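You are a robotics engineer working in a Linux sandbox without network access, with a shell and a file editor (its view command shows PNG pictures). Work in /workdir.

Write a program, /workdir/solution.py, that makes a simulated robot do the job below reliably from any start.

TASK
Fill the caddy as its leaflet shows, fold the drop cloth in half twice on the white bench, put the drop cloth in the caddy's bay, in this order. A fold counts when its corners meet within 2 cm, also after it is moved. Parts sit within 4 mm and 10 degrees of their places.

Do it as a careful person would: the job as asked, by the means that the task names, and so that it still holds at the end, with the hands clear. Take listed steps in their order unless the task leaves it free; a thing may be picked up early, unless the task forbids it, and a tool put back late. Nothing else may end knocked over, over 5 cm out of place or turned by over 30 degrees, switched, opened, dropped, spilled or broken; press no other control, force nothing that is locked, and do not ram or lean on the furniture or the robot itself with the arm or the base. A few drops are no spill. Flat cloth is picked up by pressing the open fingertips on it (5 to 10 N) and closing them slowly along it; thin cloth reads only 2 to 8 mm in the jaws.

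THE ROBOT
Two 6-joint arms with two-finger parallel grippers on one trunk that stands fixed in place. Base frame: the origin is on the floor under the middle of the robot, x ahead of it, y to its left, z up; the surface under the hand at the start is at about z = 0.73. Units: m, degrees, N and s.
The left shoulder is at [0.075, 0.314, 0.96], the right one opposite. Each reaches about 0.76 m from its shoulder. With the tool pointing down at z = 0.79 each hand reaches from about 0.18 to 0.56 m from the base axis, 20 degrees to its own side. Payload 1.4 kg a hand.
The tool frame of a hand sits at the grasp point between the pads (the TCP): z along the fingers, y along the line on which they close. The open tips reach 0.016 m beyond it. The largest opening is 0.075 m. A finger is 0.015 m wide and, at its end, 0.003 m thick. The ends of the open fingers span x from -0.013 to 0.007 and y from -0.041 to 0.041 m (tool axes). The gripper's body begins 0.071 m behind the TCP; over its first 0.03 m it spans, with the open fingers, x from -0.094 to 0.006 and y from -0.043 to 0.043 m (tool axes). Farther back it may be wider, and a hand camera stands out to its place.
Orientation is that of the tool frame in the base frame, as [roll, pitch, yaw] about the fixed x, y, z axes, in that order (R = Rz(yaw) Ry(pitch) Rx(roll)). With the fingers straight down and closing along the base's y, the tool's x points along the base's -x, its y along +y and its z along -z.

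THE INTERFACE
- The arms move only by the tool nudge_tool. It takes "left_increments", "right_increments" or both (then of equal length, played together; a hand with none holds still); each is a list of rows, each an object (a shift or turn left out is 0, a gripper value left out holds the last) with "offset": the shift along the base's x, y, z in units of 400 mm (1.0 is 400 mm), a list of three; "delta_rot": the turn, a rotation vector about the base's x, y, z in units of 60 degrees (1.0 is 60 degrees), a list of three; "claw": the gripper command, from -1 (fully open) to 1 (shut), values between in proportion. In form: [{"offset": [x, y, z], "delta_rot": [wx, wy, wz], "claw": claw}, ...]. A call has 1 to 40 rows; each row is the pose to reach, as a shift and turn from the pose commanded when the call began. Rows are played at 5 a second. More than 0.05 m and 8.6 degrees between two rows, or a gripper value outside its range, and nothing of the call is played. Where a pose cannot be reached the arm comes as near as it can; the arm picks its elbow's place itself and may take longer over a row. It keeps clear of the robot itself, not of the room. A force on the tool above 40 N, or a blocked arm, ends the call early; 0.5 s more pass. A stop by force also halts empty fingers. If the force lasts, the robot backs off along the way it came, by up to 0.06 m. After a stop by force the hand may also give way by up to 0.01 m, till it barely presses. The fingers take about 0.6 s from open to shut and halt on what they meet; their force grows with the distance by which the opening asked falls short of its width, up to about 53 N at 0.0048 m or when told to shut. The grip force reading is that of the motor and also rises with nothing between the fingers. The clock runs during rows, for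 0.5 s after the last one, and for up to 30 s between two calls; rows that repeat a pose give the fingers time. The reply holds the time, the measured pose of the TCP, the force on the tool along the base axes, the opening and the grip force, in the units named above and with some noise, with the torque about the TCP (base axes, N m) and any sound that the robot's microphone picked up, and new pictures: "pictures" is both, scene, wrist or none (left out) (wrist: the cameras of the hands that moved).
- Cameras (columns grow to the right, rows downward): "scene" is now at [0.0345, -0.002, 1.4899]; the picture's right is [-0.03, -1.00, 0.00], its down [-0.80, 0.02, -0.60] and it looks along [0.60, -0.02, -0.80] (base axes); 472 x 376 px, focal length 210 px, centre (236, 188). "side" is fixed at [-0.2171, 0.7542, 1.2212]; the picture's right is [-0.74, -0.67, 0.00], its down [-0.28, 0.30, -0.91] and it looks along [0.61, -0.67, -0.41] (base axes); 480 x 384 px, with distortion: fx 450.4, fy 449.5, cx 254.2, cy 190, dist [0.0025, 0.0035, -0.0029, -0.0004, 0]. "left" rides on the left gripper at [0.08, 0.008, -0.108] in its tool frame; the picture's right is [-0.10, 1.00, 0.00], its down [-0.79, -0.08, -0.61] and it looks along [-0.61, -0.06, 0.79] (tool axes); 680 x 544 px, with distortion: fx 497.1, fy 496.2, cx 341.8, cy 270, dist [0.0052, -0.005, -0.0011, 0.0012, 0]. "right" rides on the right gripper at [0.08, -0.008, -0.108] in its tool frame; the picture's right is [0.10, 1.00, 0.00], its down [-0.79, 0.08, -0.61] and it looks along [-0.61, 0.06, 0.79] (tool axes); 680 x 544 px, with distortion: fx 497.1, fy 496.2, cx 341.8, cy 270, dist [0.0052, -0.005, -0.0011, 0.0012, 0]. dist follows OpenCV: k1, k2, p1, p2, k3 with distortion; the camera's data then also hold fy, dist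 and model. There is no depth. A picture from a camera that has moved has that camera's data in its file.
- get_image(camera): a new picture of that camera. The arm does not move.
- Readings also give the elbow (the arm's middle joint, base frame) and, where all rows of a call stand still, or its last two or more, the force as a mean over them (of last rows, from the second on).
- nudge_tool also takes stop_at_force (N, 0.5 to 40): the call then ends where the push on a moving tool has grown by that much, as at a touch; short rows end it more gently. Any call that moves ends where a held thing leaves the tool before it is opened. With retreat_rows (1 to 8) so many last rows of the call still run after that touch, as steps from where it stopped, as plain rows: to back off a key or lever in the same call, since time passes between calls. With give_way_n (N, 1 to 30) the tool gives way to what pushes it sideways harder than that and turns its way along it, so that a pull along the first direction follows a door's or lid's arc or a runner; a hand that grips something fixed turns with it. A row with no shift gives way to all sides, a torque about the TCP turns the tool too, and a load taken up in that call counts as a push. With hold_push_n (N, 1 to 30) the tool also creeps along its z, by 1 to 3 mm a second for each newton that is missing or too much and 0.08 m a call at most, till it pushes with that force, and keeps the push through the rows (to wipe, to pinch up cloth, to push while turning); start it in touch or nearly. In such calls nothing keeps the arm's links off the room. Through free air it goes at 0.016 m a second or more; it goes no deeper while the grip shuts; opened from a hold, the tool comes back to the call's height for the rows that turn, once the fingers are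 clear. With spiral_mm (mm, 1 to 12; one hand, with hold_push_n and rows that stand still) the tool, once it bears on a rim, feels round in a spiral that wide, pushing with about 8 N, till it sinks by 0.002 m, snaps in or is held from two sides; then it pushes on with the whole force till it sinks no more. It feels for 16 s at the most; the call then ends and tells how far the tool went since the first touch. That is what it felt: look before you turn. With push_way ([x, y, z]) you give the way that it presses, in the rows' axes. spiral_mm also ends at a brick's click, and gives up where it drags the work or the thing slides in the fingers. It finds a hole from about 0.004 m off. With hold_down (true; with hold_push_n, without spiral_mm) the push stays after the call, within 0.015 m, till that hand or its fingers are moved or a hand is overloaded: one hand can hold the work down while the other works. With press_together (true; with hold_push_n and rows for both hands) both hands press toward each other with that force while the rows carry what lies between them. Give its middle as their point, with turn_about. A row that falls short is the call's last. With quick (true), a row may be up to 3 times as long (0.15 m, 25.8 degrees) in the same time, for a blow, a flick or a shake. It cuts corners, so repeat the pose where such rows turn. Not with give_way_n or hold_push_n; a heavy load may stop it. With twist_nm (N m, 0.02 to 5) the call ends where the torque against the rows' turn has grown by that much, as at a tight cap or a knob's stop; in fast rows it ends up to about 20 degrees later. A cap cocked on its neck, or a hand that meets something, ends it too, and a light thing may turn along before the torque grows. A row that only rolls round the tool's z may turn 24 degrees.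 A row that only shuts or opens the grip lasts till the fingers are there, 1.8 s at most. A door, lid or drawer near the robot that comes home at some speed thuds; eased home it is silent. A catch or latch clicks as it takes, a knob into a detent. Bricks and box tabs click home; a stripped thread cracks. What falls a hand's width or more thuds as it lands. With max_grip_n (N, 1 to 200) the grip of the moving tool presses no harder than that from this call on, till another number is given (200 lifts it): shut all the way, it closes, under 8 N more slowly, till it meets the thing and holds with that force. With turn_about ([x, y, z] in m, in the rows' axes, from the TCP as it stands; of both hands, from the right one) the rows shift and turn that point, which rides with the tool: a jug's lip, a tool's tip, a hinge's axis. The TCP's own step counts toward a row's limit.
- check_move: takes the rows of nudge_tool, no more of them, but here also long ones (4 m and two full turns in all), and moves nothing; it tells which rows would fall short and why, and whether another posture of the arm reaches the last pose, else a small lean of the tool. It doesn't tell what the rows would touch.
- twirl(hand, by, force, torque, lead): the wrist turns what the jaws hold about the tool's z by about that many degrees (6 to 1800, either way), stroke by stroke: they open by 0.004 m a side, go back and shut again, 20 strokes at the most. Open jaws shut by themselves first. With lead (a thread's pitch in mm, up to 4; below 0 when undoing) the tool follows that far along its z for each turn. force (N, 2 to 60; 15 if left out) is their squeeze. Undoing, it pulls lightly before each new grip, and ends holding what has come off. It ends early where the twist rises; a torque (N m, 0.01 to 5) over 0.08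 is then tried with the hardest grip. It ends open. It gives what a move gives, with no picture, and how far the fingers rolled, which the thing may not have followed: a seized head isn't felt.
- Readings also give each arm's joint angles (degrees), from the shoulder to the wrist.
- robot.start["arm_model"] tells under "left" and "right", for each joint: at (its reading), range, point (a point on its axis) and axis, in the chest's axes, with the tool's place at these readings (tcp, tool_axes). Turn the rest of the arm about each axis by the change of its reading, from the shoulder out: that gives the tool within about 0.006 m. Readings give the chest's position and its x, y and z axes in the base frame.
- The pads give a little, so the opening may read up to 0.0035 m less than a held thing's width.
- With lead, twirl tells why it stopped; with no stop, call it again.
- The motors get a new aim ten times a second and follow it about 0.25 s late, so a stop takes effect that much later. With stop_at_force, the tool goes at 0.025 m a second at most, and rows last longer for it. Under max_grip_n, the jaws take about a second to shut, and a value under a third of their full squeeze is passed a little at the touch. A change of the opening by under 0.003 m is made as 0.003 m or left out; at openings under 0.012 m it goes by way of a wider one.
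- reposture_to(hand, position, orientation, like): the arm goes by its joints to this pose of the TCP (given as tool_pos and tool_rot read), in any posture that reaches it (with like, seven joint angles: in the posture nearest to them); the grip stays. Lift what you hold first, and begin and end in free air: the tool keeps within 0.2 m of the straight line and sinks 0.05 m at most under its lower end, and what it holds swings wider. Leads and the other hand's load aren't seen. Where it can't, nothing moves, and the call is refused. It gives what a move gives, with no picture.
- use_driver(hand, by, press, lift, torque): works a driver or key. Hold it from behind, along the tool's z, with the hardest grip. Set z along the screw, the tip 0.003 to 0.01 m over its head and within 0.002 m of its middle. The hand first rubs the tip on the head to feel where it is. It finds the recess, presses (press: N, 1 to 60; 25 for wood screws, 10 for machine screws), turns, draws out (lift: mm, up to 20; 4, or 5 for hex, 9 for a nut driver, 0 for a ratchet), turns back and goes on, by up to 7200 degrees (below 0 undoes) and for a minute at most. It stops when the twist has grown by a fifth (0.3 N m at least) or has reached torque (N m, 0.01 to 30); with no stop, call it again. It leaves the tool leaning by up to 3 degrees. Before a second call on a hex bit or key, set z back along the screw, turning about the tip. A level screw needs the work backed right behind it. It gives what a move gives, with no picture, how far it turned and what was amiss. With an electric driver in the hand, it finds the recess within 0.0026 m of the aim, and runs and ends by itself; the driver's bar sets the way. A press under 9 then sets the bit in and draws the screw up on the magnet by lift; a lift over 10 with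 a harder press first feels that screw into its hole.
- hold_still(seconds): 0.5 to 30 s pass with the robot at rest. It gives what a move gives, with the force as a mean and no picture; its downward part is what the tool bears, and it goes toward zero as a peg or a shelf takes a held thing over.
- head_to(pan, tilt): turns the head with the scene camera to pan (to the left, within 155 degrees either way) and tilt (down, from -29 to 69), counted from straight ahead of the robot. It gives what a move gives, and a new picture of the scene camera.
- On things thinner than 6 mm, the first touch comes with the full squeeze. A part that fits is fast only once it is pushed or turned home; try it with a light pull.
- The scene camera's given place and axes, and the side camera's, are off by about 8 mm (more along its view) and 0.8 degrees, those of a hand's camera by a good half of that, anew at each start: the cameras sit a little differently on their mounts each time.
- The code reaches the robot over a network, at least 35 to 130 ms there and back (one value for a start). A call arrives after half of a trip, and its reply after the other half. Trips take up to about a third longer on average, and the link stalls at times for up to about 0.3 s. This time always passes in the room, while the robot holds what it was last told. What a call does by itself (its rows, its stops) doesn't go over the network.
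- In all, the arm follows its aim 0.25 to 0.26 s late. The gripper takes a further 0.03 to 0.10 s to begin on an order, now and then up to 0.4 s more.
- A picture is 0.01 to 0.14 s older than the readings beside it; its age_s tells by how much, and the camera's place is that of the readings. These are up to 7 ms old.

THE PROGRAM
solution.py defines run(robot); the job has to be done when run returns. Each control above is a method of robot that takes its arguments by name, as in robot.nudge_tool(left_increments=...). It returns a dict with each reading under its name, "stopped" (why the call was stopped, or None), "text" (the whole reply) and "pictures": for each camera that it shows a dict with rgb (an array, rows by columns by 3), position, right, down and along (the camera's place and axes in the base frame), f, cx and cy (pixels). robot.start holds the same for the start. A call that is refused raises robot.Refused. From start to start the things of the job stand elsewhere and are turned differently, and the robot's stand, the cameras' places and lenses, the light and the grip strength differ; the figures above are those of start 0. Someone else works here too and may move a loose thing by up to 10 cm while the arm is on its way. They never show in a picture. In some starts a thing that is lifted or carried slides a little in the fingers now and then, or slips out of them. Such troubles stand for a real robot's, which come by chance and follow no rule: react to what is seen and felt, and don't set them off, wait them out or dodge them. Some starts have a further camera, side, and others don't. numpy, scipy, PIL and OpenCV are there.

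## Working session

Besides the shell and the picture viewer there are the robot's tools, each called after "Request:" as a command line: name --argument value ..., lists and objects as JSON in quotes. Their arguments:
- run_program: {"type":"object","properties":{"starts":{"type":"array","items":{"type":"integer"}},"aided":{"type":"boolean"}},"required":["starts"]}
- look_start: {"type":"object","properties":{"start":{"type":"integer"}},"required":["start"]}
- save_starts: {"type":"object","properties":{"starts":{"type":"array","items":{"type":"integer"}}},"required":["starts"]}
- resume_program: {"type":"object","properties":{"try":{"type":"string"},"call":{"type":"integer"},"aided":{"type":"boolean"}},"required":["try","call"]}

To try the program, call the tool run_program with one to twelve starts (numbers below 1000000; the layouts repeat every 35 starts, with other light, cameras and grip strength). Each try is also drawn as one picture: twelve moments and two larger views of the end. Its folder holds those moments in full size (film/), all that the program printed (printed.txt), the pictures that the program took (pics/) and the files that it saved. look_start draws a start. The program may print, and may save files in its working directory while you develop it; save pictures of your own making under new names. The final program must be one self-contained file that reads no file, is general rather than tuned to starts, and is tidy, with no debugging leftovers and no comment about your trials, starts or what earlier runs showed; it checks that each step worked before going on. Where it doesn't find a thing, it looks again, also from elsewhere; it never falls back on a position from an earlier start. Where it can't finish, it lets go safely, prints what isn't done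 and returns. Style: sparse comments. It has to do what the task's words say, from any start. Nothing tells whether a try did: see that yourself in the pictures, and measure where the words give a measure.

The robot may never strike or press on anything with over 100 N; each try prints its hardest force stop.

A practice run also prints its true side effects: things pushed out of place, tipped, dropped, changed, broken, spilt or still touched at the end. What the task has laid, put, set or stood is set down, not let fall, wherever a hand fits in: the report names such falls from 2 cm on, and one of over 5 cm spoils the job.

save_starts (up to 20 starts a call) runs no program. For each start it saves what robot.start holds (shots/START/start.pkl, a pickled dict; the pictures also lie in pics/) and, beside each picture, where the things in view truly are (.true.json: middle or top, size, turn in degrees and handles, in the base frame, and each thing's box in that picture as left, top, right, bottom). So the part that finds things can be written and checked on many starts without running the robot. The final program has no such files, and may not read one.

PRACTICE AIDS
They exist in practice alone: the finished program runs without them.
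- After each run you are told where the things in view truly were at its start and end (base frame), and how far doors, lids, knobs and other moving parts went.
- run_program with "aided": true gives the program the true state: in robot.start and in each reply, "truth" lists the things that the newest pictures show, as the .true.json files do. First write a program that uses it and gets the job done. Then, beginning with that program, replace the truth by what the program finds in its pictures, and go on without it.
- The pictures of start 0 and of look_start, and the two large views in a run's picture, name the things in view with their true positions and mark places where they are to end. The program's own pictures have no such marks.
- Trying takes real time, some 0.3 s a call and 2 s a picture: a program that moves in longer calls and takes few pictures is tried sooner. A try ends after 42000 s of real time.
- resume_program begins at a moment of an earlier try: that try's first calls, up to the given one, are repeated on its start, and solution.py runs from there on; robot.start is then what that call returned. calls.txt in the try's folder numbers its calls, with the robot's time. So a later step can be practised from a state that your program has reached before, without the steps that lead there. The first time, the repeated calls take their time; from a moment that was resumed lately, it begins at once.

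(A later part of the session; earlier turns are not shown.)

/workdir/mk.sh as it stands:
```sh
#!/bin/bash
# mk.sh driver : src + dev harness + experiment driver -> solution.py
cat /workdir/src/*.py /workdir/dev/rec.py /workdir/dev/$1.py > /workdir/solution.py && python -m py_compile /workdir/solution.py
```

```bash
cd /workdir && cat dev/xb.py && cat src/p_cloth.py
```

```text
if 'Fake' not in globals(): Fake = int
def setup(robot):
    w = fresh_state(Worker, Recorder(robot)); oc = np.array(w.robot.truth['drop cloth']['own_corners'])
    true = Sheet([*oc.mean(0)[:2], bearing(oc[3] + oc[2] - oc[0] - oc[1])]); sh = Sheet(w.world.sheet.place)
    w.mine = lambda p: sh.world(true.local(np.array(p)))
    for c in PAINTS:
        t = w.robot.truth.get(c + ' paint pot')
        if t and not isinstance(robot, Fake): w.world.parts[c] = Part(c, w.mine(t['centre']) - [0, 0, .022])
    return w
def show(w, tag, cams=('scene',)):
    c, top, op = corners_now(w, cams); log('   CLOTH', tag, w.robot.n, 't %.0f' % w.reply['time'], c.round(3).tolist(), top, op); return w.mine(c)
def plan(w, tips, wishes, *a, **k):
    t = time.time(); poses, lack = fit_attitudes(w.world, tips, wishes, *a, **k)
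    dev = lambda R, wish: (lambda d: '%d/%d' % (np.degrees(wrap(d[0])), np.degrees(norm(d[1:]))))(attitude_of(R) - wish)
    log('   GAPS %.3f' % lack, ' | '.join(' '.join(dev(R[i], wishes[arm][i]) for i in ((-1,) if len(R) < 10 else (3, 6, 9, -1))) for arm, (p, R) in poses.items()))
    if lack > .012: raise Trouble('lack')
    return poses
class Nip:
    def __init__(s, a, point, heading, opening, lean, inward=None, tilt=0):
        radial = bearing(point - a.base); s.a, s.point, s.opening, s.slide, s.roll = a, point, opening, np.zeros(3), 0
        s.heading = radial + wrap(heading - radial); s.wish = attitude(s.heading, radians(lean))
        if inward is not None:
            t = radians(tilt); s.slide = opening / 2 * (inward * (2 - cos(t)) - UP * sin(t)); s.roll = np.sign(inward @ level(heading + pi / 2)) * sin(t); s.wish[1:] += t * inward[:2]
def pinch(w, nips, force=6, rows=6, least=0):
    arms = [n.a for n in nips]
    poses = plan(w, {n.a: n.point - np.outer([1, 0], n.slide) for n in nips}, {n.a: [n.wish] * 2 for n in nips}, [3, .5, .5], .04, {n.a: n.roll for n in nips})
    for n in nips: n.pose = tip_pose(n.point - n.slide, attitude_of(poses[n.a][1][1]))
    at = lambda dz, out=0: {n.a: n.a.raised(n.pose[0] + out * n.a.side * NORTH, n.pose[1], n.pose[0][2] + dz) for n in nips}
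    if max(norm(a.pose()[0] - p) for a, (p, R) in at(0).items()) > .07: w.travel(at(.05, .03 * (len(nips) - 1)), openings={n.a: n.opening for n in nips})
    w.reach(at(.015), tries=1, openings={n.a: n.opening for n in nips}); w.reach(at(.006), .0015, speed=.25, pictures='wrist'); note(w, 'over', *arms)
    log('   goal', [n.pose[0] for n in nips], [round(n.opening, 4) for n in nips])
    q0 = {a: a.aim - a.q for a in arms}
    w.move({a: a.line([(p - .004 * UP, R)]) for a, (p, R) in at(0).items()}, .15, free=False); note(w, 'touched', *arms)
    for attempt in range(3):
        goal = {a: push_aim(a, -force * UP) for a in arms}; left = {n.a: min(1, n.a.width / n.opening) for n in nips}
        w.send({a: list(np.linspace(a.aim, goal[a], 4)[1:]) for a in arms}, {a: min(a.width, n.opening) for a, n in zip(arms, nips)}); note(w, 'pressed', *arms)
        dq = {n.a: n.a.joints(n.a.pose()[0] + n.slide * left[n.a], n.a.pose()[1]) - n.a.q for n in nips}; k = max(2, round(rows * max(left.values()))); t = np.arange(1, k + 1) / k
        ok = w.send({a: list(goal[a] + np.outer(t, dq[a])) for a in arms}, {n.a: n.opening * left[n.a] * (1 - t) for n in nips}); note(w, 'closed', *arms)
        if ok: break
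    if arms[-1].width < least:
        show(w, 'thin', (arms[-1].name,)); w.send({a: [a.aim] * rows for a in arms}, {n.a: n.opening * np.arange(1, rows + 1) / rows for n in nips}); w.send({a: list(np.linspace(a.aim, a.q + a.lag[:, 0], 3)) for a in arms})
        w.move({a: a.line([at(.02)[a]]) for a in arms}, .4, pictures='wrist'); show(w, 'undone'); return False
    if ok: w.send({a: list(np.linspace(a.aim, a.q + a.lag[:, 0], 3)) for a in arms}, pictures='wrist')
    note(w, 'eased', *arms); return True
def tip_now(a): p, R = a.pose(); return p + R @ [.001, 0, .0145]
def drape(w, arms, hang, goal, way, spin, back=20, stretch=0, floor=BENCH, high=0, lead=.05, drag=.015, vary=False):
    tips = np.array([tip_now(a) for a in arms]); mid = tips.mean(0); offs = (tips - mid) * [1, 1, 0]; offs += unit(offs) * stretch / 2
    begin = goal - way * (hang + drag + .5 * lead); top = max(floor + hang + .024, high); bent = at_height(begin + way * lead, floor + hang - .018); end = at_height(goal, floor + .009)
    keys = [(at_height(mid, z), 0) for z in (mid[2], BENCH + .25 * hang, BENCH + .65 * hang, BENCH + hang + .024)]
    keys += [(at_height(mid + t * (begin - mid), top), t) for t in (.33, .66, 1)] + [(at_height(begin, floor + hang + .012), 1)]
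    keys += [(bent + t * (end - bent), 1) for t in (0, .25, .5, .75, 1)]
    way_of = {a: np.array([c + about(UP, spin * t) @ off for c, t in keys]) for a, off in zip(arms, offs)}; wishes = {}
    for a in arms:
        now = attitude_of(a.pose()[1]); now[0] = bearing(tip_now(a) - a.base) + wrap(now[0] - bearing(tip_now(a) - a.base))
        wishes[a] = np.array([[now[0] + spin * t, *((about(UP, spin * t) @ [*now[1:], 0])[:2] - radians(back) * way[:2] * np.clip((k - 8) / 4, 0, 1))] for k, (c, t) in enumerate(keys)])
    weights = np.full((len(keys), 3), .4); weights[:, 0] = .8; weights[0] = 10; weights[6:9] = 1.2, .8, .8
    poses = plan(w, way_of, wishes, weights, 0.); first = 1
    for last, speed in ((4, .5), (7, .5), (9, .25), (13, .4)):
        if last == 7 and vary:
            for more in (.008, -.008, 0):
                w.move({a: a.line([(p[3] + more / 2 * unit(off), R[3])]) for (a, (p, R)), off in zip(poses.items(), offs)}, .3); note(w, 'arc 5', *arms); show(w, 'arc', ('side',))
        w.move({a: a.line(list(zip(p[first:last], R[first:last]))) for a, (p, R) in poses.items()}, speed, rest=2 * (last == 7), pictures='both' if last != 9 else 'scene'); note(w, 'arc %d' % last, *arms); first = last
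        show(w, 'arc', ('side',) if last != 13 else ('scene',))
        if last == 4 and min(a.width for a in arms) < .0007: raise Trouble('lost')
    w.grip({a: .024 for a in arms}, 2)
    out = {a: (a.pose()[0] - .025 * a.pose()[1][:, 2] + .012 * way, a.pose()[1]) for a in arms}
    w.move({a: a.line([a.raised(*pose, pose[0][2] + dz) for dz in (.001, .05)]) for a, pose in out.items()}, .4, pictures='wrist')
def room(w):
    b = w.world.board.world([[x, y, 0] for x in (-.075, .075) for y in (-.145, .145)]); c = w.world.caddy.world([[x, y, 0] for x in (-.105, .105) for y in (-.188, .188)])
    return c[:, 1].max(), b[:, 1].min()
THETA = float(os.environ.get('THETA', 52)); CX = float(os.environ.get('CX', .405))
def fold1(w, size, drag):
    sh = w.world.sheet; hx, hy = Sheet.HALF; ex, ey = sh.frame[1].T[:2]; w.park(*w.arms); low, high = room(w)
    C = np.array([max(CX, sh.place[0] - .075), np.clip(0, low + .18, high - .18), BENCH]); m = w.mirror = -1 if C[1] > 0 else 1; way = level(m * radians(THETA)); spin = m * radians(THETA) - sh.place[2]
    pinch(w, [Nip(a, sh.world([0, a.side * (hy - .016), .001]), bearing(-a.side * ey), size, 15) for a in w.arms]); show(w, 'pinched')
    drape(w, w.arms, hx - .014, C + way * .085, way, spin, 35, lead=.04, drag=drag)
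    c = show(w, 'FOLD1', ('side', 'scene')); log('   FOLD1 errors', size, [np.round([(p - q) @ way, (p - q) @ np.cross(UP, way), p[2] - q[2]], 3) for p, q in ((c[0], c[3]), (c[1], c[2]))], 'centre off', ((c.mean(0) + .1 * way - C) @ np.c_[way, np.cross(UP, way)]).round(3))
    if isinstance(w.robot, Fake): c = np.array([C - .1 * way + s * hy * np.cross(UP, way) for s in (1, -1, -1, 1)]) + .003 * UP
    if max(norm(c[0] - c[3]), norm(c[1] - c[2])) > .045: raise Trouble('fold 1 too bad')
    return c
def rel(c, way): return ((c - c.mean(0)) @ np.c_[way, np.cross(UP, way), UP] * 1000).round().astype(int).tolist()
def spread(c): return round(1000 * max(norm(p - q) for p in c for q in c))
def say(w, tag, way, cams=('side',)):
    c = show(w, tag, cams if 'side' in w.robot.start['pictures'] else ('scene',)); log('   >>', tag, spread(c), str(rel(c, way)).replace(' ', ''), 'z %d' % (1000 * (c[:, 2].min() - BENCH))); return c
def heading_now(a): now = attitude_of(a.pose()[1]); radial = bearing(tip_now(a) - a.base); now[0] = radial + wrap(now[0] - radial); return now
def follow(w, a, tips, wishes, stages, firm=()):
    tips = np.array([tip_now(a)] + tips); wishes = np.array([heading_now(a)] + wishes); weights = np.full((len(tips), 3), .5); weights[:, 0] = 1; weights[0] = 10
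    for k in firm: weights[k] = 2, 1, 1
    p, R = plan(w, {a: tips}, {a: wishes}, weights, 0.)[a]; first = 1
    for last, speed, tag in stages:
        w.move({a: a.line(list(zip(p[first:last + 1], R[first:last + 1])))}, speed, rest=3 * (tag == 'hang'), pictures='wrist' if tag in ('hang', 'laid') else 'none'); first = last + 1; note(w, tag, a); yield tag


# ------------------------------------------------------------------- cloth

def attitude(heading, lean, towards=None):
    """A hand's heading, and the level vector by which its fingers lean."""
    return np.r_[heading, lean * level(heading if towards is None else towards)[:2]]


def attitude_of(R):
    lean = np.arccos(-R[2, 2]) * unit(R[:2, 2])
    return np.r_[bearing(-turn([-lean[1], lean[0], 0]) @ R[:, 0]), lean]


def tip_pose(tips, attitudes):
    """Tool poses whose fingertips rest on these points."""
    heading, x, y = np.moveaxis(attitudes, -1, 0)
    R = turn(np.stack([y, -x, 0 * x], -1)) @ hand_frame(heading, 0)
    return tips - R @ [0.001, 0, 0.0145] + UP * 0.0055 * np.abs(R[..., 2, :1]), R


def fit_attitudes(world, tips, wishes, weights, width, rolls=None):
    """Hand attitudes along the ways of the fingertips, as near to the wishes as reach and room allow.

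    With rolls, the closing lines keep these slopes. Gives the poses and the worst shortfall in metres.
    """
    arms, wish = list(tips), np.array(list(wishes.values()))
    spheres = hand_spheres(width)
    spheres = spheres[spheres[:, 2] < -0.01]

    def shortfalls(attitudes):
        poses = {arm: tip_pose(tips[arm], a) for arm, a in zip(arms, attitudes)}
        postures = {arm: arm.joints(*pose) for arm, pose in poses.items()}
        lacks = [0.025 - arms_gap(postures, width)] if len(arms) > 1 else []
        for arm, (p, R) in poses.items():
            lacks += [*(0.1 * (0.16 - margins(postures[arm]))).T, 0.016 - trunk_clearance(arm, spheres, p, R),
                      0.018 - world.clearance(spheres, p, R)]
        return np.maximum(lacks, 0), poses

    def residuals(x):
        attitudes = wish + (x - 10).reshape(wish.shape)
        lacks, poses = shortfalls(attitudes)
        slopes = [30 * (poses[arm][1][:, 2, 1] - roll) for arm, roll in (rolls or {}).items()]
        bends = 2 * np.diff(attitudes - wish, axis=1, prepend=(attitudes - wish)[:, :1])
        return np.vstack([150 * lacks, *slopes, *((attitudes - wish) * weights).mT, *bends.mT]).T.ravel()

    x = np.full(wish.size, 10.0)
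    count = wish.shape[1]
    near = np.eye(count) + np.eye(count, k=-1)
    pattern = np.tile(np.kron(near, np.ones((len(residuals(x)) // count, 3))), len(arms))
    x = least_squares(residuals, x, jac_sparsity=pattern, bounds=(8.9, 11.1), diff_step=1e-3, max_nfev=40, ftol=1e-3).x
    lacks, poses = shortfalls(wish + (x - 10).reshape(wish.shape))
    return poses, lacks.max()
```

```bash
cd /workdir && ./mk.sh x11 && wc -l solution.py && tail -c 600 solution.py
```

```text
1999 solution.py
= 10
            else: scoop(w, a, edge, way, *grip[1:]); lean = 58
            say(w, f'regrip {grip} w {a.width}', way, ('scene',))
            if a.width > .0007:
                lay(w, [a], .135, centre - way * .098, way, 0, lean, .025, 'mid'); c = let_go(w, [a], way)
                if spread(c) > 45 and not isinstance(robot, Fake): break
            else: c = let_go(w, [a], way)
            grip = (2, 58, .03, .035, 0) if grip[0] == 1 else (1, .03)
    except Exception: log(traceback.format_exc()); print('ERR')
    finally: log('real %.0f sim %.0f' % (time.time() - t0, w.reply['time']))
```

Request:
run_program --starts '[1,2,3,5,7,8,12,13,15,16]' --aided true

```text
start 1: the program ran to its end; ended at 172 s after 78 calls; force stops 0; side effects: none; picture: runs/019_start1/film.png
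truly, at the start (base frame, m): paint caddy middle [0.388, -0.405, 0.748], turned -81.0 degrees; red paint pot middle [0.282, 0.275, 0.764], turned -7.0 degrees; yellow paint pot middle [0.55, 0.272, 0.745], turned 87.0 degrees; green paint pot middle [0.23, 0.196, 0.764], turned 110.0 degrees; blue paint pot middle [0.359, 0.35, 0.752], turned -53.0 degrees; black paint pot middle [0.302, 0.342, 0.752], turned 129.0 degrees; stencil brush middle [0.475, 0.298, 0.791], turned -90.0 degrees; stencil brush middle [0.475, 0.246, 0.791], turned -90.0 degrees; stencil brush middle [0.475, 0.194, 0.791], turned -90.0 degrees; drop cloth middle [0.395, -0.02, 0.731], its own corners [[0.195, 0.127, 0.731], [0.197, -0.168, 0.731], [0.593, -0.166, 0.731], [0.593, 0.125, 0.731]], 99% lying open; white bench top [0.495, -0.27, 0.73], turned -90.0 degrees; caddy's bay top [0.442, -0.397, 0.736], turned -81.0 degrees; brown project board middle [0.37, 0.245, 0.745], turned -90.0 degrees; paint caddy leaflet middle [0.714, -0.039, 0.863], turned -90.0 degrees
truly, at the end (base frame, m): paint caddy middle [0.388, -0.405, 0.748], turned -81.0 degrees; red paint pot middle [0.282, 0.275, 0.764], turned -7.0 degrees; yellow paint pot middle [0.55, 0.272, 0.745], turned 87.0 degrees; green paint pot middle [0.23, 0.196, 0.764], turned 110.0 degrees; blue paint pot middle [0.359, 0.35, 0.752], turned -53.0 degrees; black paint pot middle [0.302, 0.342, 0.752], turned 129.0 degrees; stencil brush middle [0.475, 0.298, 0.791], turned -90.0 degrees; stencil brush middle [0.475, 0.246, 0.791], turned -90.0 degrees; stencil brush middle [0.475, 0.194, 0.791], turned -90.0 degrees; drop cloth middle [0.438, -0.024, 0.739], its own corners [[0.363, 0.049, 0.731], [0.412, -0.008, 0.731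], [0.4, 0.017, 0.731], [0.398, 0.05, 0.731]], 26% lying open; white bench top [0.495, -0.27, 0.73], turned -90.0 degrees; caddy's bay top [0.442, -0.397, 0.736], turned -81.0 degrees; brown project board middle [0.37, 0.245, 0.745], turned -90.0 degrees; paint caddy leaflet middle [0.714, -0.039, 0.863], turned -90.0 degrees

start 2: the program ran to its end; ended at 207 s after 106 calls; force stops 0; side effects: none; picture: runs/019_start2/film.png
truly, at the start (base frame, m): paint caddy middle [0.532, -0.352, 0.748], turned -73.0 degrees; red paint pot middle [0.638, 0.333, 0.745], turned 95.0 degrees; yellow paint pot middle [0.51, 0.31, 0.764], turned 71.0 degrees; green paint pot middle [0.354, 0.388, 0.745], turned 7.0 degrees; blue paint pot middle [0.295, 0.261, 0.752], turned -104.0 degrees; white paint pot middle [0.542, 0.205, 0.752], turned -159.0 degrees; black paint pot middle [0.552, 0.422, 0.752], turned 22.0 degrees; stencil brush middle [0.557, 0.351, 0.791], turned -84.0 degrees; stencil brush middle [0.563, 0.3, 0.791], turned -84.0 degrees; stencil brush middle [0.568, 0.248, 0.791], turned -84.0 degrees; drop cloth middle [0.445, 0.03, 0.731], its own corners [[0.245, 0.177, 0.731], [0.247, -0.118, 0.731], [0.643, -0.116, 0.731], [0.643, 0.175, 0.731]], 99% lying open; white bench top [0.545, -0.22, 0.73], turned -90.0 degrees; caddy's bay top [0.585, -0.336, 0.736], turned -73.0 degrees; brown project board middle [0.459, 0.288, 0.745], turned -84.0 degrees
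truly, at the end (base frame, m): paint caddy middle [0.532, -0.352, 0.748], turned -73.0 degrees; red paint pot middle [0.638, 0.333, 0.745], turned 95.0 degrees; yellow paint pot middle [0.51, 0.31, 0.764], turned 71.0 degrees; green paint pot middle [0.354, 0.388, 0.745], turned 7.0 degrees; blue paint pot middle [0.295, 0.261, 0.752], turned -104.0 degrees; white paint pot middle [0.542, 0.205, 0.752], turned -159.0 degrees; black paint pot middle [0.552, 0.422, 0.752], turned 22.0 degrees; stencil brush middle [0.557, 0.351, 0.791], turned -84.0 degrees; stencil brush middle [0.563, 0.3, 0.791], turned -84.0 degrees; stencil brush middle [0.568, 0.248, 0.791], turned -84.0 degrees; drop cloth middle [0.485, -0.039, 0.746], its own corners [[0.521, -0.022, 0.731], [0.555, -0.055, 0.731], [0.554, -0.054, 0.731], [0.537, -0.049, 0.731]], 20% lying open; white bench top [0.545, -0.22, 0.73], turned -90.0 degrees; brown project board middle [0.459, 0.288, 0.745], turned -84.0 degrees; paint caddy leaflet middle [0.76, 0.082, 0.863], turned -90.0 degrees

start 3: the program ran to its end; ended at 165 s after 84 calls; force stops 0; side effects: none; picture: runs/019_start3/film.png
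truly, at the start (base frame, m): paint caddy middle [0.483, -0.323, 0.748], turned 82.0 degrees; red paint pot middle [0.518, 0.361, 0.752], turned 51.0 degrees; yellow paint pot middle [0.646, 0.196, 0.752], turned -145.0 degrees; green paint pot middle [0.62, 0.272, 0.752], turned 55.0 degrees; blue paint pot middle [0.488, 0.179, 0.764], turned -91.0 degrees; white paint pot middle [0.393, 0.356, 0.745], turned 176.0 degrees; black paint pot middle [0.305, 0.362, 0.752], turned -56.0 degrees; stencil brush middle [0.543, 0.273, 0.791], turned -94.0 degrees; stencil brush middle [0.539, 0.221, 0.791], turned -94.0 degrees; stencil brush middle [0.535, 0.169, 0.791], turned -94.0 degrees; drop cloth middle [0.495, -0.02, 0.731], its own corners [[0.295, 0.127, 0.731], [0.297, -0.168, 0.731], [0.693, -0.166, 0.731], [0.693, 0.125, 0.731]], 99% lying open; white bench top [0.595, -0.27, 0.73], turned -90.0 degrees; caddy's bay top [0.428, -0.316, 0.736], turned 82.0 degrees; brown project board middle [0.434, 0.229, 0.745], turned -94.0 degrees
truly, at the end (base frame, m): paint caddy middle [0.483, -0.323, 0.748], turned 82.0 degrees; red paint pot middle [0.518, 0.361, 0.752], turned 51.0 degrees; yellow paint pot middle [0.646, 0.196, 0.752], turned -145.0 degrees; green paint pot middle [0.62, 0.272, 0.752], turned 55.0 degrees; blue paint pot middle [0.488, 0.179, 0.764], turned -91.0 degrees; white paint pot middle [0.393, 0.356, 0.745], turned 176.0 degrees; black paint pot middle [0.305, 0.362, 0.752], turned -56.0 degrees; stencil brush middle [0.543, 0.273, 0.791], turned -94.0 degrees; stencil brush middle [0.539, 0.221, 0.791], turned -94.0 degrees; stencil brush middle [0.535, 0.169, 0.791], turned -94.0 degrees; drop cloth middle [0.495, 0.013, 0.741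], its own corners [[0.494, -0.096, 0.731], [0.53, -0.11, 0.732], [0.558, -0.011, 0.735], [0.554, 0.0, 0.731]], 26% lying open; white bench top [0.595, -0.27, 0.73], turned -90.0 degrees; caddy's bay top [0.428, -0.316, 0.736], turned 82.0 degrees; brown project board middle [0.434, 0.229, 0.745], turned -94.0 degrees; paint caddy leaflet middle [0.819, 0.039, 0.863], turned -90.0 degrees

start 5: the program ran to its end; ended at 174 s after 87 calls; force stops 0; side effects: none; picture: runs/019_start5/film.png
truly, at the start (base frame, m): paint caddy middle [0.509, -0.343, 0.748], turned 167.0 degrees; red paint pot middle [0.387, 0.524, 0.752], turned 116.0 degrees; yellow paint pot middle [0.31, 0.499, 0.752], turned -164.0 degrees; green paint pot middle [0.612, 0.471, 0.745], turned -72.0 degrees; blue paint pot middle [0.448, 0.435, 0.764], turned 38.0 degrees; white paint pot middle [0.331, 0.28, 0.753], turned -127.0 degrees; black paint pot middle [0.325, 0.405, 0.764], turned 84.0 degrees; stencil brush middle [0.535, 0.432, 0.791], turned -87.0 degrees; stencil brush middle [0.538, 0.38, 0.791], turned -87.0 degrees; stencil brush middle [0.541, 0.328, 0.791], turned -87.0 degrees; drop cloth middle [0.445, 0.13, 0.731], its own corners [[0.245, 0.277, 0.731], [0.247, -0.018, 0.731], [0.643, -0.016, 0.731], [0.643, 0.275, 0.731]], 99% lying open; white bench top [0.545, -0.12, 0.73], turned -90.0 degrees; brown project board middle [0.433, 0.375, 0.745], turned -87.0 degrees
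truly, at the end (base frame, m): paint caddy middle [0.509, -0.343, 0.748], turned 167.0 degrees; red paint pot middle [0.387, 0.524, 0.752], turned 116.0 degrees; yellow paint pot middle [0.31, 0.499, 0.752], turned -164.0 degrees; green paint pot middle [0.612, 0.471, 0.745], turned -72.0 degrees; blue paint pot middle [0.448, 0.435, 0.764], turned 38.0 degrees; white paint pot middle [0.398, 0.279, 0.752], turned -56.0 degrees; black paint pot middle [0.325, 0.405, 0.764], turned 84.0 degrees; stencil brush middle [0.535, 0.432, 0.791], turned -87.0 degrees; stencil brush middle [0.538, 0.38, 0.791], turned -87.0 degrees; stencil brush middle [0.541, 0.328, 0.791], turned -87.0 degrees; drop cloth middle [0.459, 0.008, 0.74], its own corners [[0.502, 0.115, 0.733], [0.498, 0.074, 0.731], [0.535, 0.104, 0.731], [0.51, 0.106, 0.732]], 25% lying open; white bench top [0.545, -0.12, 0.73], turned -90.0 degrees; caddy's bay top [0.497, -0.396, 0.736], turned 167.0 degrees; brown project board middle [0.433, 0.375, 0.745], turned -87.0 degrees; paint caddy leaflet middle [0.765, 0.169, 0.863], turned -90.0 degrees

start 7: the program ran to its end; ended at 176 s after 95 calls; force stops 0; side effects: none; picture: runs/019_start7/film.png
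truly, at the start (base frame, m): paint caddy middle [0.419, -0.316, 0.748], turned -94.0 degrees; red paint pot middle [0.333, 0.286, 0.764], turned 71.0 degrees; yellow paint pot middle [0.566, 0.276, 0.752], turned 147.0 degrees; green paint pot middle [0.38, 0.372, 0.752], turned 52.0 degrees; blue paint pot middle [0.483, 0.399, 0.752], turned -45.0 degrees; white paint pot middle [0.235, 0.415, 0.752], turned -143.0 degrees; black paint pot middle [0.268, 0.224, 0.764], turned -127.0 degrees; stencil brush middle [0.469, 0.334, 0.791], turned -85.0 degrees; stencil brush middle [0.474, 0.283, 0.791], turned -85.0 degrees; stencil brush middle [0.479, 0.231, 0.791], turned -85.0 degrees; drop cloth middle [0.431, 0.046, 0.732], its own corners [[0.24, 0.199, 0.75], [0.226, -0.092, 0.731], [0.623, -0.109, 0.731], [0.635, 0.181, 0.731]], 100% lying open; white bench top [0.545, -0.22, 0.73], turned -90.0 degrees; caddy's bay top [0.474, -0.319, 0.736], turned -94.0 degrees; brown project board middle [0.369, 0.273, 0.745], turned -85.0 degrees
truly, at the end (base frame, m): paint caddy middle [0.419, -0.316, 0.748], turned -94.0 degrees; red paint pot middle [0.333, 0.286, 0.764], turned 71.0 degrees; yellow paint pot middle [0.566, 0.276, 0.752], turned 147.0 degrees; green paint pot middle [0.38, 0.372, 0.752], turned 52.0 degrees; blue paint pot middle [0.483, 0.399, 0.752], turned -45.0 degrees; white paint pot middle [0.235, 0.415, 0.752], turned -143.0 degrees; black paint pot middle [0.268, 0.224, 0.764], turned -127.0 degrees; stencil brush middle [0.469, 0.334, 0.791], turned -85.0 degrees; stencil brush middle [0.474, 0.283, 0.791], turned -85.0 degrees; stencil brush middle [0.479, 0.231, 0.791], turned -85.0 degrees; drop cloth middle [0.472, -0.015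, 0.747], its own corners [[0.527, -0.071, 0.731], [0.538, -0.088, 0.732], [0.537, -0.068, 0.736], [0.529, -0.071, 0.732]], 19% lying open; white bench top [0.545, -0.22, 0.73], turned -90.0 degrees; brown project board middle [0.369, 0.273, 0.745], turned -85.0 degrees; paint caddy leaflet middle [0.763, 0.074, 0.863], turned -93.0 degrees; tile collage leaflet middle [0.614, 0.08, 0.508], turned -90.0 degrees

start 8: the program ran to its end; ended at 164 s after 72 calls; force stops 0; side effects: none; picture: runs/019_start8/film.png
truly, at the start (base frame, m): paint caddy middle [0.437, -0.273, 0.748], turned -94.0 degrees; red paint pot middle [0.31, 0.425, 0.752], turned -180.0 degrees; yellow paint pot middle [0.407, 0.43, 0.752], turned 80.0 degrees; green paint pot middle [0.593, 0.278, 0.745], turned -83.0 degrees; blue paint pot middle [0.293, 0.256, 0.764], turned 173.0 degrees; white paint pot middle [0.55, 0.4, 0.752], turned -136.0 degrees; black paint pot middle [0.21, 0.289, 0.752], turned -1.0 degrees; stencil brush middle [0.515, 0.341, 0.791], turned -84.0 degrees; stencil brush middle [0.521, 0.29, 0.791], turned -84.0 degrees; stencil brush middle [0.526, 0.238, 0.791], turned -84.0 degrees; drop cloth middle [0.445, 0.049, 0.731], its own corners [[0.236, 0.182, 0.731], [0.257, -0.112, 0.731], [0.653, -0.083, 0.731], [0.632, 0.206, 0.731]], 100% lying open; caddy's bay top [0.492, -0.277, 0.736], turned -94.0 degrees; brown project board middle [0.416, 0.279, 0.745], turned -84.0 degrees
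truly, at the end (base frame, m): paint caddy middle [0.437, -0.273, 0.748], turned -94.0 degrees; red paint pot middle [0.31, 0.425, 0.752], turned -180.0 degrees; yellow paint pot middle [0.407, 0.43, 0.752], turned 80.0 degrees; green paint pot middle [0.593, 0.278, 0.745], turned -83.0 degrees; blue paint pot middle [0.293, 0.256, 0.764], turned 173.0 degrees; white paint pot middle [0.55, 0.4, 0.752], turned -136.0 degrees; black paint pot middle [0.21, 0.289, 0.752], turned -1.0 degrees; stencil brush middle [0.517, 0.345, 0.791], turned -82.0 degrees; stencil brush middle [0.524, 0.294, 0.791], turned -84.0 degrees; stencil brush middle [0.529, 0.242, 0.791], turned -82.0 degrees; drop cloth middle [0.437, 0.039, 0.736], its own corners [[0.358, -0.056, 0.731], [0.378, -0.038, 0.736], [0.378, -0.063, 0.735], [0.381, -0.058, 0.732]], 27% lying open; white bench top [0.545, -0.22, 0.73], turned -90.0 degrees; caddy's bay top [0.492, -0.277, 0.736], turned -94.0 degrees; brown project board middle [0.416, 0.279, 0.745], turned -84.0 degrees; paint caddy leaflet middle [0.773, 0.022, 0.863], turned -89.0 degrees

start 12: the program ran to its end; ended at 162 s after 73 calls; force stops 0; side effects: drop cloth is still touched; picture: runs/019_start12/film.png
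truly, at the start (base frame, m): paint caddy middle [0.463, -0.342, 0.748], turned -95.0 degrees; red paint pot middle [0.3, 0.4, 0.752], turned 131.0 degrees; yellow paint pot middle [0.246, 0.281, 0.764], turned 99.0 degrees; green paint pot middle [0.268, 0.222, 0.764], turned -112.0 degrees; blue paint pot middle [0.575, 0.367, 0.752], turned 54.0 degrees; white paint pot middle [0.485, 0.413, 0.752], turned -81.0 degrees; black paint pot middle [0.553, 0.236, 0.752], turned -104.0 degrees; stencil brush middle [0.487, 0.341, 0.791], turned -87.0 degrees; stencil brush middle [0.49, 0.289, 0.791], turned -87.0 degrees; stencil brush middle [0.493, 0.237, 0.791], turned -87.0 degrees; drop cloth middle [0.445, 0.03, 0.731], its own corners [[0.245, 0.177, 0.731], [0.247, -0.118, 0.731], [0.643, -0.116, 0.731], [0.643, 0.175, 0.731]], 99% lying open; white bench top [0.545, -0.22, 0.73], turned -90.0 degrees; caddy's bay top [0.518, -0.347, 0.736], turned -95.0 degrees; brown project board middle [0.385, 0.283, 0.745], turned -87.0 degrees
truly, at the end (base frame, m): paint caddy middle [0.463, -0.342, 0.748], turned -95.0 degrees; red paint pot middle [0.3, 0.4, 0.752], turned 131.0 degrees; yellow paint pot middle [0.246, 0.281, 0.764], turned 99.0 degrees; green paint pot middle [0.268, 0.222, 0.764], turned -112.0 degrees; blue paint pot middle [0.575, 0.367, 0.752], turned 54.0 degrees; white paint pot middle [0.485, 0.413, 0.752], turned -81.0 degrees; black paint pot middle [0.553, 0.236, 0.752], turned -104.0 degrees; stencil brush middle [0.487, 0.341, 0.791], turned -87.0 degrees; stencil brush middle [0.49, 0.289, 0.791], turned -87.0 degrees; stencil brush middle [0.493, 0.237, 0.791], turned -87.0 degrees; drop cloth middle [0.466, -0.019, 0.734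], its own corners [[0.517, -0.12, 0.731], [0.511, -0.124, 0.737], [0.536, -0.115, 0.736], [0.538, -0.115, 0.732]], 27% lying open; white bench top [0.545, -0.22, 0.73], turned -90.0 degrees; brown project board middle [0.385, 0.283, 0.745], turned -87.0 degrees; paint caddy leaflet middle [0.771, 0.034, 0.863], turned -90.0 degrees; tile collage leaflet middle [0.614, 0.08, 0.508], turned -90.0 degrees
ERR

start 13: the program ran to its end; ended at 113 s after 51 calls; force stops 0; side effects: drop cloth is still touched; picture: runs/019_start13/film.png
truly, at the start (base frame, m): paint caddy middle [0.467, -0.285, 0.748], turned -172.0 degrees; red paint pot middle [0.314, 0.478, 0.752], turned 119.0 degrees; yellow paint pot middle [0.387, 0.371, 0.764], turned -169.0 degrees; green paint pot middle [0.574, 0.453, 0.752], turned -55.0 degrees; blue paint pot middle [0.566, 0.374, 0.752], turned -176.0 degrees; white paint pot middle [0.475, 0.53, 0.752], turned -91.0 degrees; black paint pot middle [0.427, 0.317, 0.764], turned -116.0 degrees; stencil brush middle [0.486, 0.424, 0.791], turned -94.0 degrees; stencil brush middle [0.483, 0.372, 0.791], turned -94.0 degrees; stencil brush middle [0.479, 0.32, 0.791], turned -94.0 degrees; drop cloth middle [0.445, 0.13, 0.731], its own corners [[0.245, 0.277, 0.731], [0.247, -0.018, 0.731], [0.643, -0.016, 0.731], [0.643, 0.275, 0.731]], 99% lying open; white bench top [0.545, -0.12, 0.73], turned -90.0 degrees; caddy's bay top [0.474, -0.34, 0.736], turned -172.0 degrees; brown project board middle [0.378, 0.38, 0.745], turned -94.0 degrees
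truly, at the end (base frame, m): paint caddy middle [0.467, -0.285, 0.748], turned -172.0 degrees; red paint pot middle [0.314, 0.478, 0.752], turned 119.0 degrees; yellow paint pot middle [0.387, 0.371, 0.764], turned -169.0 degrees; green paint pot middle [0.574, 0.453, 0.752], turned -55.0 degrees; blue paint pot middle [0.566, 0.374, 0.752], turned -176.0 degrees; white paint pot middle [0.475, 0.53, 0.752], turned -91.0 degrees; black paint pot middle [0.427, 0.317, 0.764], turned -116.0 degrees; stencil brush middle [0.486, 0.424, 0.791], turned -94.0 degrees; stencil brush middle [0.483, 0.372, 0.791], turned -94.0 degrees; stencil brush middle [0.479, 0.32, 0.791], turned -94.0 degrees; drop cloth middle [0.469, 0.058, 0.736], its own corners [[0.529, 0.163, 0.736], [0.505, 0.161, 0.731], [0.529, 0.16, 0.731], [0.53, 0.158, 0.733]], 26% lying open; white bench top [0.545, -0.12, 0.73], turned -90.0 degrees; caddy's bay top [0.474, -0.34, 0.736], turned -172.0 degrees; brown project board middle [0.378, 0.38, 0.745], turned -94.0 degrees; paint caddy leaflet middle [0.769, 0.144, 0.863], turned -89.0 degrees
ERR

start 15: the program ran to its end; ended at 154 s after 73 calls; force stops 0; side effects: none; picture: runs/019_start15/film.png
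truly, at the start (base frame, m): paint caddy middle [0.398, -0.405, 0.748], turned 14.0 degrees; red paint pot middle [0.582, 0.341, 0.745], turned 93.0 degrees; yellow paint pot middle [0.458, 0.252, 0.764], turned 102.0 degrees; green paint pot middle [0.354, 0.42, 0.752], turned -46.0 degrees; blue paint pot middle [0.591, 0.286, 0.752], turned 74.0 degrees; white paint pot middle [0.467, 0.431, 0.752], turned -70.0 degrees; black paint pot middle [0.412, 0.223, 0.764], turned -72.0 degrees; stencil brush middle [0.497, 0.347, 0.791], turned -85.0 degrees; stencil brush middle [0.502, 0.295, 0.791], turned -85.0 degrees; stencil brush middle [0.506, 0.243, 0.791], turned -85.0 degrees; drop cloth middle [0.445, 0.03, 0.731], its own corners [[0.245, 0.177, 0.731], [0.247, -0.118, 0.731], [0.643, -0.116, 0.731], [0.643, 0.175, 0.731]], 99% lying open; white bench top [0.545, -0.22, 0.73], turned -90.0 degrees; caddy's bay top [0.385, -0.351, 0.736], turned 14.0 degrees; brown project board middle [0.397, 0.286, 0.745], turned -85.0 degrees
truly, at the end (base frame, m): paint caddy middle [0.398, -0.405, 0.748], turned 14.0 degrees; red paint pot middle [0.582, 0.341, 0.745], turned 93.0 degrees; yellow paint pot middle [0.458, 0.252, 0.764], turned 102.0 degrees; green paint pot middle [0.354, 0.42, 0.752], turned -46.0 degrees; blue paint pot middle [0.591, 0.286, 0.752], turned 74.0 degrees; white paint pot middle [0.467, 0.431, 0.752], turned -70.0 degrees; black paint pot middle [0.412, 0.223, 0.764], turned -72.0 degrees; stencil brush middle [0.497, 0.347, 0.791], turned -85.0 degrees; stencil brush middle [0.502, 0.295, 0.791], turned -85.0 degrees; stencil brush middle [0.506, 0.243, 0.791], turned -85.0 degrees; drop cloth middle [0.429, -0.029, 0.745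], its own corners [[0.368, 0.057, 0.731], [0.434, 0.027, 0.741], [0.432, 0.026, 0.738], [0.421, 0.053, 0.742]], 20% lying open; white bench top [0.545, -0.22, 0.73], turned -90.0 degrees; caddy's bay top [0.385, -0.351, 0.736], turned 14.0 degrees; brown project board middle [0.397, 0.286, 0.745], turned -85.0 degrees; paint caddy leaflet middle [0.76, 0.026, 0.863], turned -87.0 degrees

start 16: the program ran to its end; ended at 194 s after 86 calls; force stops 0; side effects: none; picture: runs/019_start16/film.png
truly, at the start (base frame, m): paint caddy middle [0.483, -0.393, 0.748], turned 79.0 degrees; red paint pot middle [0.581, 0.352, 0.752], turned 19.0 degrees; yellow paint pot middle [0.272, 0.334, 0.752], turned 32.0 degrees; green paint pot middle [0.412, 0.368, 0.752], turned 144.0 degrees; blue paint pot middle [0.596, 0.193, 0.752], turned -18.0 degrees; white paint pot middle [0.401, 0.254, 0.764], turned 37.0 degrees; black paint pot middle [0.237, 0.202, 0.764], turned -17.0 degrees; stencil brush middle [0.474, 0.279, 0.791], turned -95.0 degrees; stencil brush middle [0.47, 0.227, 0.791], turned -95.0 degrees; stencil brush middle [0.466, 0.176, 0.791], turned -95.0 degrees; drop cloth middle [0.445, -0.02, 0.731], its own corners [[0.245, 0.127, 0.731], [0.247, -0.168, 0.731], [0.643, -0.166, 0.731], [0.643, 0.125, 0.731]], 99% lying open; white bench top [0.545, -0.27, 0.73], turned -90.0 degrees; caddy's bay top [0.429, -0.383, 0.736], turned 79.0 degrees; brown project board middle [0.365, 0.236, 0.745], turned -95.0 degrees
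truly, at the end (base frame, m): paint caddy middle [0.483, -0.393, 0.748], turned 79.0 degrees; red paint pot middle [0.581, 0.352, 0.752], turned 19.0 degrees; yellow paint pot middle [0.272, 0.334, 0.752], turned 32.0 degrees; green paint pot middle [0.412, 0.368, 0.752], turned 144.0 degrees; blue paint pot middle [0.596, 0.193, 0.752], turned -18.0 degrees; white paint pot middle [0.401, 0.254, 0.764], turned 37.0 degrees; black paint pot middle [0.237, 0.202, 0.764], turned -17.0 degrees; stencil brush middle [0.474, 0.279, 0.791], turned -95.0 degrees; stencil brush middle [0.47, 0.227, 0.791], turned -95.0 degrees; stencil brush middle [0.466, 0.176, 0.791], turned -95.0 degrees; drop cloth middle [0.471, -0.011, 0.748], its own corners [[0.518, -0.035, 0.739], [0.539, -0.07, 0.731], [0.578, -0.012, 0.733], [0.569, 0.006, 0.732]], 22% lying open; white bench top [0.545, -0.27, 0.73], turned -90.0 degrees; brown project board middle [0.365, 0.236, 0.745], turned -95.0 degrees; paint caddy leaflet middle [0.765, 0.046, 0.863], turned -85.0 degrees
```

```bash
cd /workdir; for s in 1 2 3 5 7; do echo "== $s"; grep -E ">>|FOLD1 err|Error|Trouble" runs/019_start$s/log.txt | cut -c1-200; done
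```

```text
== 1
   FOLD1 errors 0.042 [array([-0.002, -0.   ,  0.002]), array([-0.003, -0.001,  0.002])] centre off [ 0.008 -0.011]
   >> C up [[-1,14],[1,12],[0,10],[-1,13]]
   >> widths 0.0029 0.0035 (0, 0.06, 0.018, 8) [[-33,-3],[35,-7],[21,-3],[-22,0]]
   >> two L45 d25 hang 28 [[10,5,7],[-7,6,13],[-5,-5,-7],[3,-5,-11]] z 13
   >> two L45 d25 touch 41 [[24,7,-1],[0,6,1],[-14,-7,1],[-11,-5,-1]] z 1
   >> two L45 d25 laid 29 [[14,6,-3],[5,4,2],[-11,-6,2],[-8,-5,-3]] z 1
   >> lean got [44, 45] K moved 32 len 123
   >> two L85 d25 hang 26 [[9,5,8],[-5,5,13],[-5,-7,-9],[0,-3,-11]] z 27
   >> two L85 d25 touch 41 [[29,5,-1],[-12,4,1],[-9,-5,0],[-7,-3,-1]] z 1
   >> two L85 d25 laid 37 [[21,7,-2],[4,4,2],[-13,-7,1],[-11,-5,-2]] z 1
   >> lean got [58, 71] K moved 32 len 110
   >> two L58 d25 hang 24 [[6,5,6],[-5,5,12],[-3,-8,-8],[2,-3,-10]] z 17
   >> two L58 d25 touch 39 [[24,7,-1],[-5,5,1],[-11,-8,1],[-8,-3,-1]] z 1
   >> two L58 d25 laid 34 [[17,8,-2],[6,4,3],[-13,-8,1],[-11,-4,-2]] z 1
   >> lean got [56, 53] K moved 26 len 133
   >> FREE 34 [[17,8,-2],[6,5,3],[-13,-8,1],[-11,-4,-2]] z 1
   >> fromB L45 d25 hang 39 [[-14,-12,18],[8,5,1],[1,6,-13],[4,1,-5]] z 135
   >> fromB L45 d25 touch 38 [[-1,-9,21],[4,7,-1],[0,5,-14],[-2,-3,-5]] z 29
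   >> fromB L45 d25 laid 74 [[11,-36,0],[6,39,0],[1,12,0],[-19,-15,0]] z 1
   >> lean got [49] K moved 148 len 90
   >> FREE 75 [[9,-36,0],[8,39,0],[1,12,0],[-18,-15,0]] z 1
== 2
   FOLD1 errors 0.042 [array([-0.001,  0.003,  0.002]), array([-0.005,  0.002,  0.001])] centre off [ 0.009 -0.011]
   >> C up [[-3,22],[2,22],[1,21],[-3,20]]
   >> widths 0.0025 0.0042 (0.05, 0.06, 0.018, 8) [[-30,4],[33,5],[30,3],[-29,3]]
   >> two L85 d25 hang 24 [[9,2,1],[-7,2,10],[-6,-7,-12],[3,2,0]] z 27
   >> two L85 d25 touch 33 [[13,4,-1],[1,3,4],[-17,-8,-1],[2,0,-1]] z 1
   >> two L85 d25 laid 28 [[10,3,-1],[4,4,3],[-15,-6,1],[1,-1,-1]] z 1
   >> lean got [65, 66] K moved 39 len 109
   >> two L58 d25 hang 22 [[7,2,1],[-5,3,10],[-4,-7,-10],[1,1,-1]] z 22
   >> two L58 d25 touch 27 [[11,3,-1],[3,3,2],[-14,-7,1],[-1,0,-1]] z 1
   >> two L58 d25 laid 26 [[9,4,-3],[4,3,2],[-13,-7,2],[0,0,-2]] z 1
   >> lean got [58, 55] K moved 32 len 128
   >> FREE 26 [[9,5,-3],[4,3,2],[-13,-8,2],[-1,0,-2]] z 1
   >> scoop 26 [[10,4,-3],[4,3,2],[-13,-7,2],[0,0,-2]] z 1
   >> scoop 26 [[9,4,-3],[4,2,2],[-13,-7,2],[-1,0,-2]] z 1
   >> regrip (2, 58, 0.03, 0.035, 0) w 0.0034 25 [[9,4,-3],[5,3,2],[-13,-7,3],[-1,0,-2]] z 1
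   >> mid L58 d25 hang 25 [[14,-6,2],[-5,6,6],[-9,2,-4],[0,-2,-3]] z 8
   >> mid L58 d25 touch 28 [[14,-10,-2],[-4,6,3],[-9,4,0],[-1,-1,-2]] z 1
   >> mid L58 d25 laid 28 [[18,-6,0],[-8,6,0],[-10,1,0],[0,-2,0]] z 1
   >> lean got [57] K moved 48 len 110
   >> FREE 28 [[18,-5,0],[-8,5,0],[-10,1,0],[0,-2,0]] z 1
   >> regrip (1, 0.03) w 0.0031 28 [[18,-5,0],[-8,6,0],[-10,2,1],[0,-2,0]] z 1
   >> mid L10 d25 hang 39 [[24,1,0],[-5,3,0],[-15,-3,0],[-3,-1,0]] z 1
   >> mid L10 d25 touch 41 [[25,-1,0],[-6,4,0],[-16,-3,0],[-4,0,0]] z 1
   >> mid L10 d25 laid 48 [[22,-22,0],[-14,10,0],[-13,9,0],[4,4,0]] z 1
   >> lean got [12] K moved 22 len 134
   >> FREE 47 [[21,-23,0],[-13,10,0],[-12,9,0],[5,4,0]] z 1
== 3
   FOLD1 errors 0.042 [array([-0.002,  0.003,  0.002]), array([-0.005,  0.005,  0.001])] centre off [ 0.008 -0.004]
   >> widths 0.0031 0.0081 (None, 0.056, 0.018, 10) [[-20,0],[27,-4],[20,-2],[-20,-2]]
   >> two L45 d25 hang 111 [[-9,31,5],[-28,45,31],[16,-36,-15],[21,-41,-19]] z 1
   >> two L45 d25 touch 98 [[2,29,0],[-36,42,-1],[15,-33,3],[19,-38,0]] z 1
   >> two L45 d25 laid 76 [[22,27,-1],[-17,39,0],[-4,-30,3],[-1,-35,0]] z 1
   >> lean got [45, 42] K moved 59 len 95
   >> two L58 d25 hang 126 [[7,44,6],[-11,58,30],[0,-46,-16],[4,-57,-18]] z 1
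   >> two L58 d25 touch 125 [[17,43,0],[-16,65,0],[-3,-48,0],[1,-59,-1]] z 1
   >> two L58 d25 laid 126 [[40,42,-2],[7,64,0],[-27,-48,3],[-21,-58,-2]] z 1
   >> lean got [56, 53] K moved 44 len 111
   >> FREE 125 [[40,43,-1],[4,64,-1],[-25,-49,4],[-19,-59,-1]] z 1
   >> regrip (1, 0.02) w 0.0 121 [[41,45,-3],[5,60,2],[-26,-48,2],[-20,-58,-3]] z 1
   >> FREE 120 [[42,44,-1],[4,60,-1],[-25,-47,3],[-20,-57,-1]] z 1
   >> scoop 120 [[42,44,-1],[4,60,-1],[-26,-47,3],[-20,-57,-1]] z 1
   >> scoop 116 [[41,40,-1],[4,59,0],[-24,-44,2],[-20,-55,-1]] z 1
   >> regrip (2, 58, 0.03, 0.035, 0) w 0.0 113 [[40,41,-1],[4,56,0],[-24,-43,3],[-20,-54,-1]] z 1
   >> FREE 113 [[40,41,-1],[4,56,0],[-24,-43,3],[-20,-54,-1]] z 1
== 5
   FOLD1 errors 0.042 [array([-0.004,  0.002,  0.003]), array([-0.002,  0.002,  0.001])] centre off [0.008 0.009]
   >> C up [[-5,36],[7,31],[7,30],[-6,33]]
   >> widths 0.003 0.0036 (0.08, 0.06, 0.018, 8) [[-35,24],[31,20],[28,22],[-35,22]]
   >> two L45 d25 hang 53 [[-21,-11,14],[26,6,-2],[8,11,-23],[-13,-6,11]] z 26
   >> two L45 d25 touch 43 [[-5,-6,1],[24,1,-1],[-18,9,-1],[-1,-4,0]] z 1
   >> two L45 d25 laid 32 [[4,-6,3],[11,1,-2],[-20,9,-2],[5,-4,0]] z 1
   >> lean got [45, 44] K moved 41 len 118
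   >> two L85 d25 hang 70 [[-27,-12,14],[36,14,-2],[7,10,-25],[-16,-12,13]] z 28
   >> two L85 d25 touch 54 [[-7,-7,5],[31,6,-4],[-23,8,-4],[-2,-6,4]] z 1
   >> two L85 d25 laid 38 [[2,-7,4],[15,3,-2],[-23,9,-2],[6,-4,2]] z 1
   >> lean got [69, 62] K moved 54 len 81
   >> two L58 d25 hang 81 [[-30,-14,14],[41,20,-2],[7,5,-25],[-18,-12,12]] z 32
   >> two L58 d25 touch 68 [[-9,-11,4],[40,14,-4],[-27,6,-4],[-5,-8,4]] z 1
   >> two L58 d25 laid 50 [[1,-11,3],[23,14,-1],[-26,5,-1],[2,-8,0]] z 1
   >> lean got [56, 57] K moved 52 len 103
   >> FREE 50 [[2,-11,5],[23,12,-2],[-27,7,-2],[2,-9,0]] z 1
   >> regrip (1, 0.04) w 0.003 49 [[7,-11,5],[19,10,-4],[-30,8,-4],[4,-8,2]] z 1
   >> mid L10 d25 hang 38 [[6,-10,13],[1,18,5],[-8,-5,-22],[1,-4,6]] z 8
   >> mid L10 d25 touch 46 [[0,-17,0],[10,28,0],[-4,0,-2],[-5,-10,1]] z 1
   >> mid L10 d25 laid 47 [[9,-16,1],[14,26,-1],[-23,-3,-1],[1,-6,0]] z 1
   >> lean got [10] K moved 44 len 111
   >> FREE 48 [[9,-15,1],[14,26,-1],[-24,-4,-1],[1,-6,0]] z 1
== 7
   FOLD1 errors 0.042 [array([-0.001,  0.003,  0.002]), array([-0.006,  0.004,  0.001])] centre off [ 0.008 -0.01 ]
   >> C up [[-1,12],[0,11],[1,9],[-1,12]]
   >> widths 0.0029 0.0032 (0, 0.05, 0.018, 8) [[-21,0],[33,-3],[17,-2],[-19,1]]
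   >> two L85 d25 hang 29 [[10,2,-1],[-13,4,15],[-2,-2,-6],[4,-3,-7]] z 13
   >> two L85 d25 touch 18 [[12,4,-1],[-6,4,2],[-4,-4,0],[-2,-5,-1]] z 1
   >> two L85 d25 laid 20 [[7,2,-3],[8,6,2],[-9,-3,3],[-6,-6,-1]] z 1
   >> lean got [62, 67] K moved 37 len 114
   >> two L58 d25 hang 21 [[8,3,-1],[-3,1,13],[-6,-2,-7],[2,-1,-7]] z 27
   >> two L58 d25 touch 23 [[15,3,-1],[-5,3,2],[-7,-4,0],[-3,-3,-1]] z 1
   >> two L58 d25 laid 19 [[8,3,-4],[7,4,1],[-9,-3,3],[-7,-3,-2]] z 1
   >> lean got [55, 54] K moved 28 len 130
   >> FREE 19 [[8,3,-3],[7,4,2],[-9,-4,3],[-7,-3,-1]] z 1
   >> scoop 20 [[8,4,-3],[7,4,2],[-9,-4,3],[-7,-3,-1]] z 1
   >> scoop 18 [[8,3,-3],[8,4,2],[-8,-3,3],[-7,-3,-1]] z 1
   >> regrip (2, 66, 0.06, 0.04, 0) w 0.0 18 [[8,3,-3],[8,4,2],[-8,-3,3],[-7,-3,-1]] z 1
   >> FREE 19 [[8,3,-4],[8,4,1],[-8,-4,3],[-7,-3,-2]] z 1
   >> regrip (1, 0.03) w 0.0029 23 [[6,3,-3],[12,4,2],[-10,-4,3],[-8,-3,-1]] z 1
   >> mid L10 d25 hang 28 [[9,-2,-4],[-11,9,12],[-4,-4,-4],[6,-2,-4]] z 1
   >> mid L10 d25 touch 24 [[9,-3,-1],[-12,9,0],[-2,-4,0],[6,-2,0]] z 1
   >> mid L10 d25 laid 23 [[5,-4,-2],[-2,15,-1],[-5,-7,3],[3,-4,-1]] z 1
   >> lean got [12] K moved 40 len 115
   >> FREE 20 [[6,-3,-2],[-5,13,-1],[-4,-7,3],[4,-3,-1]] z 1
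```

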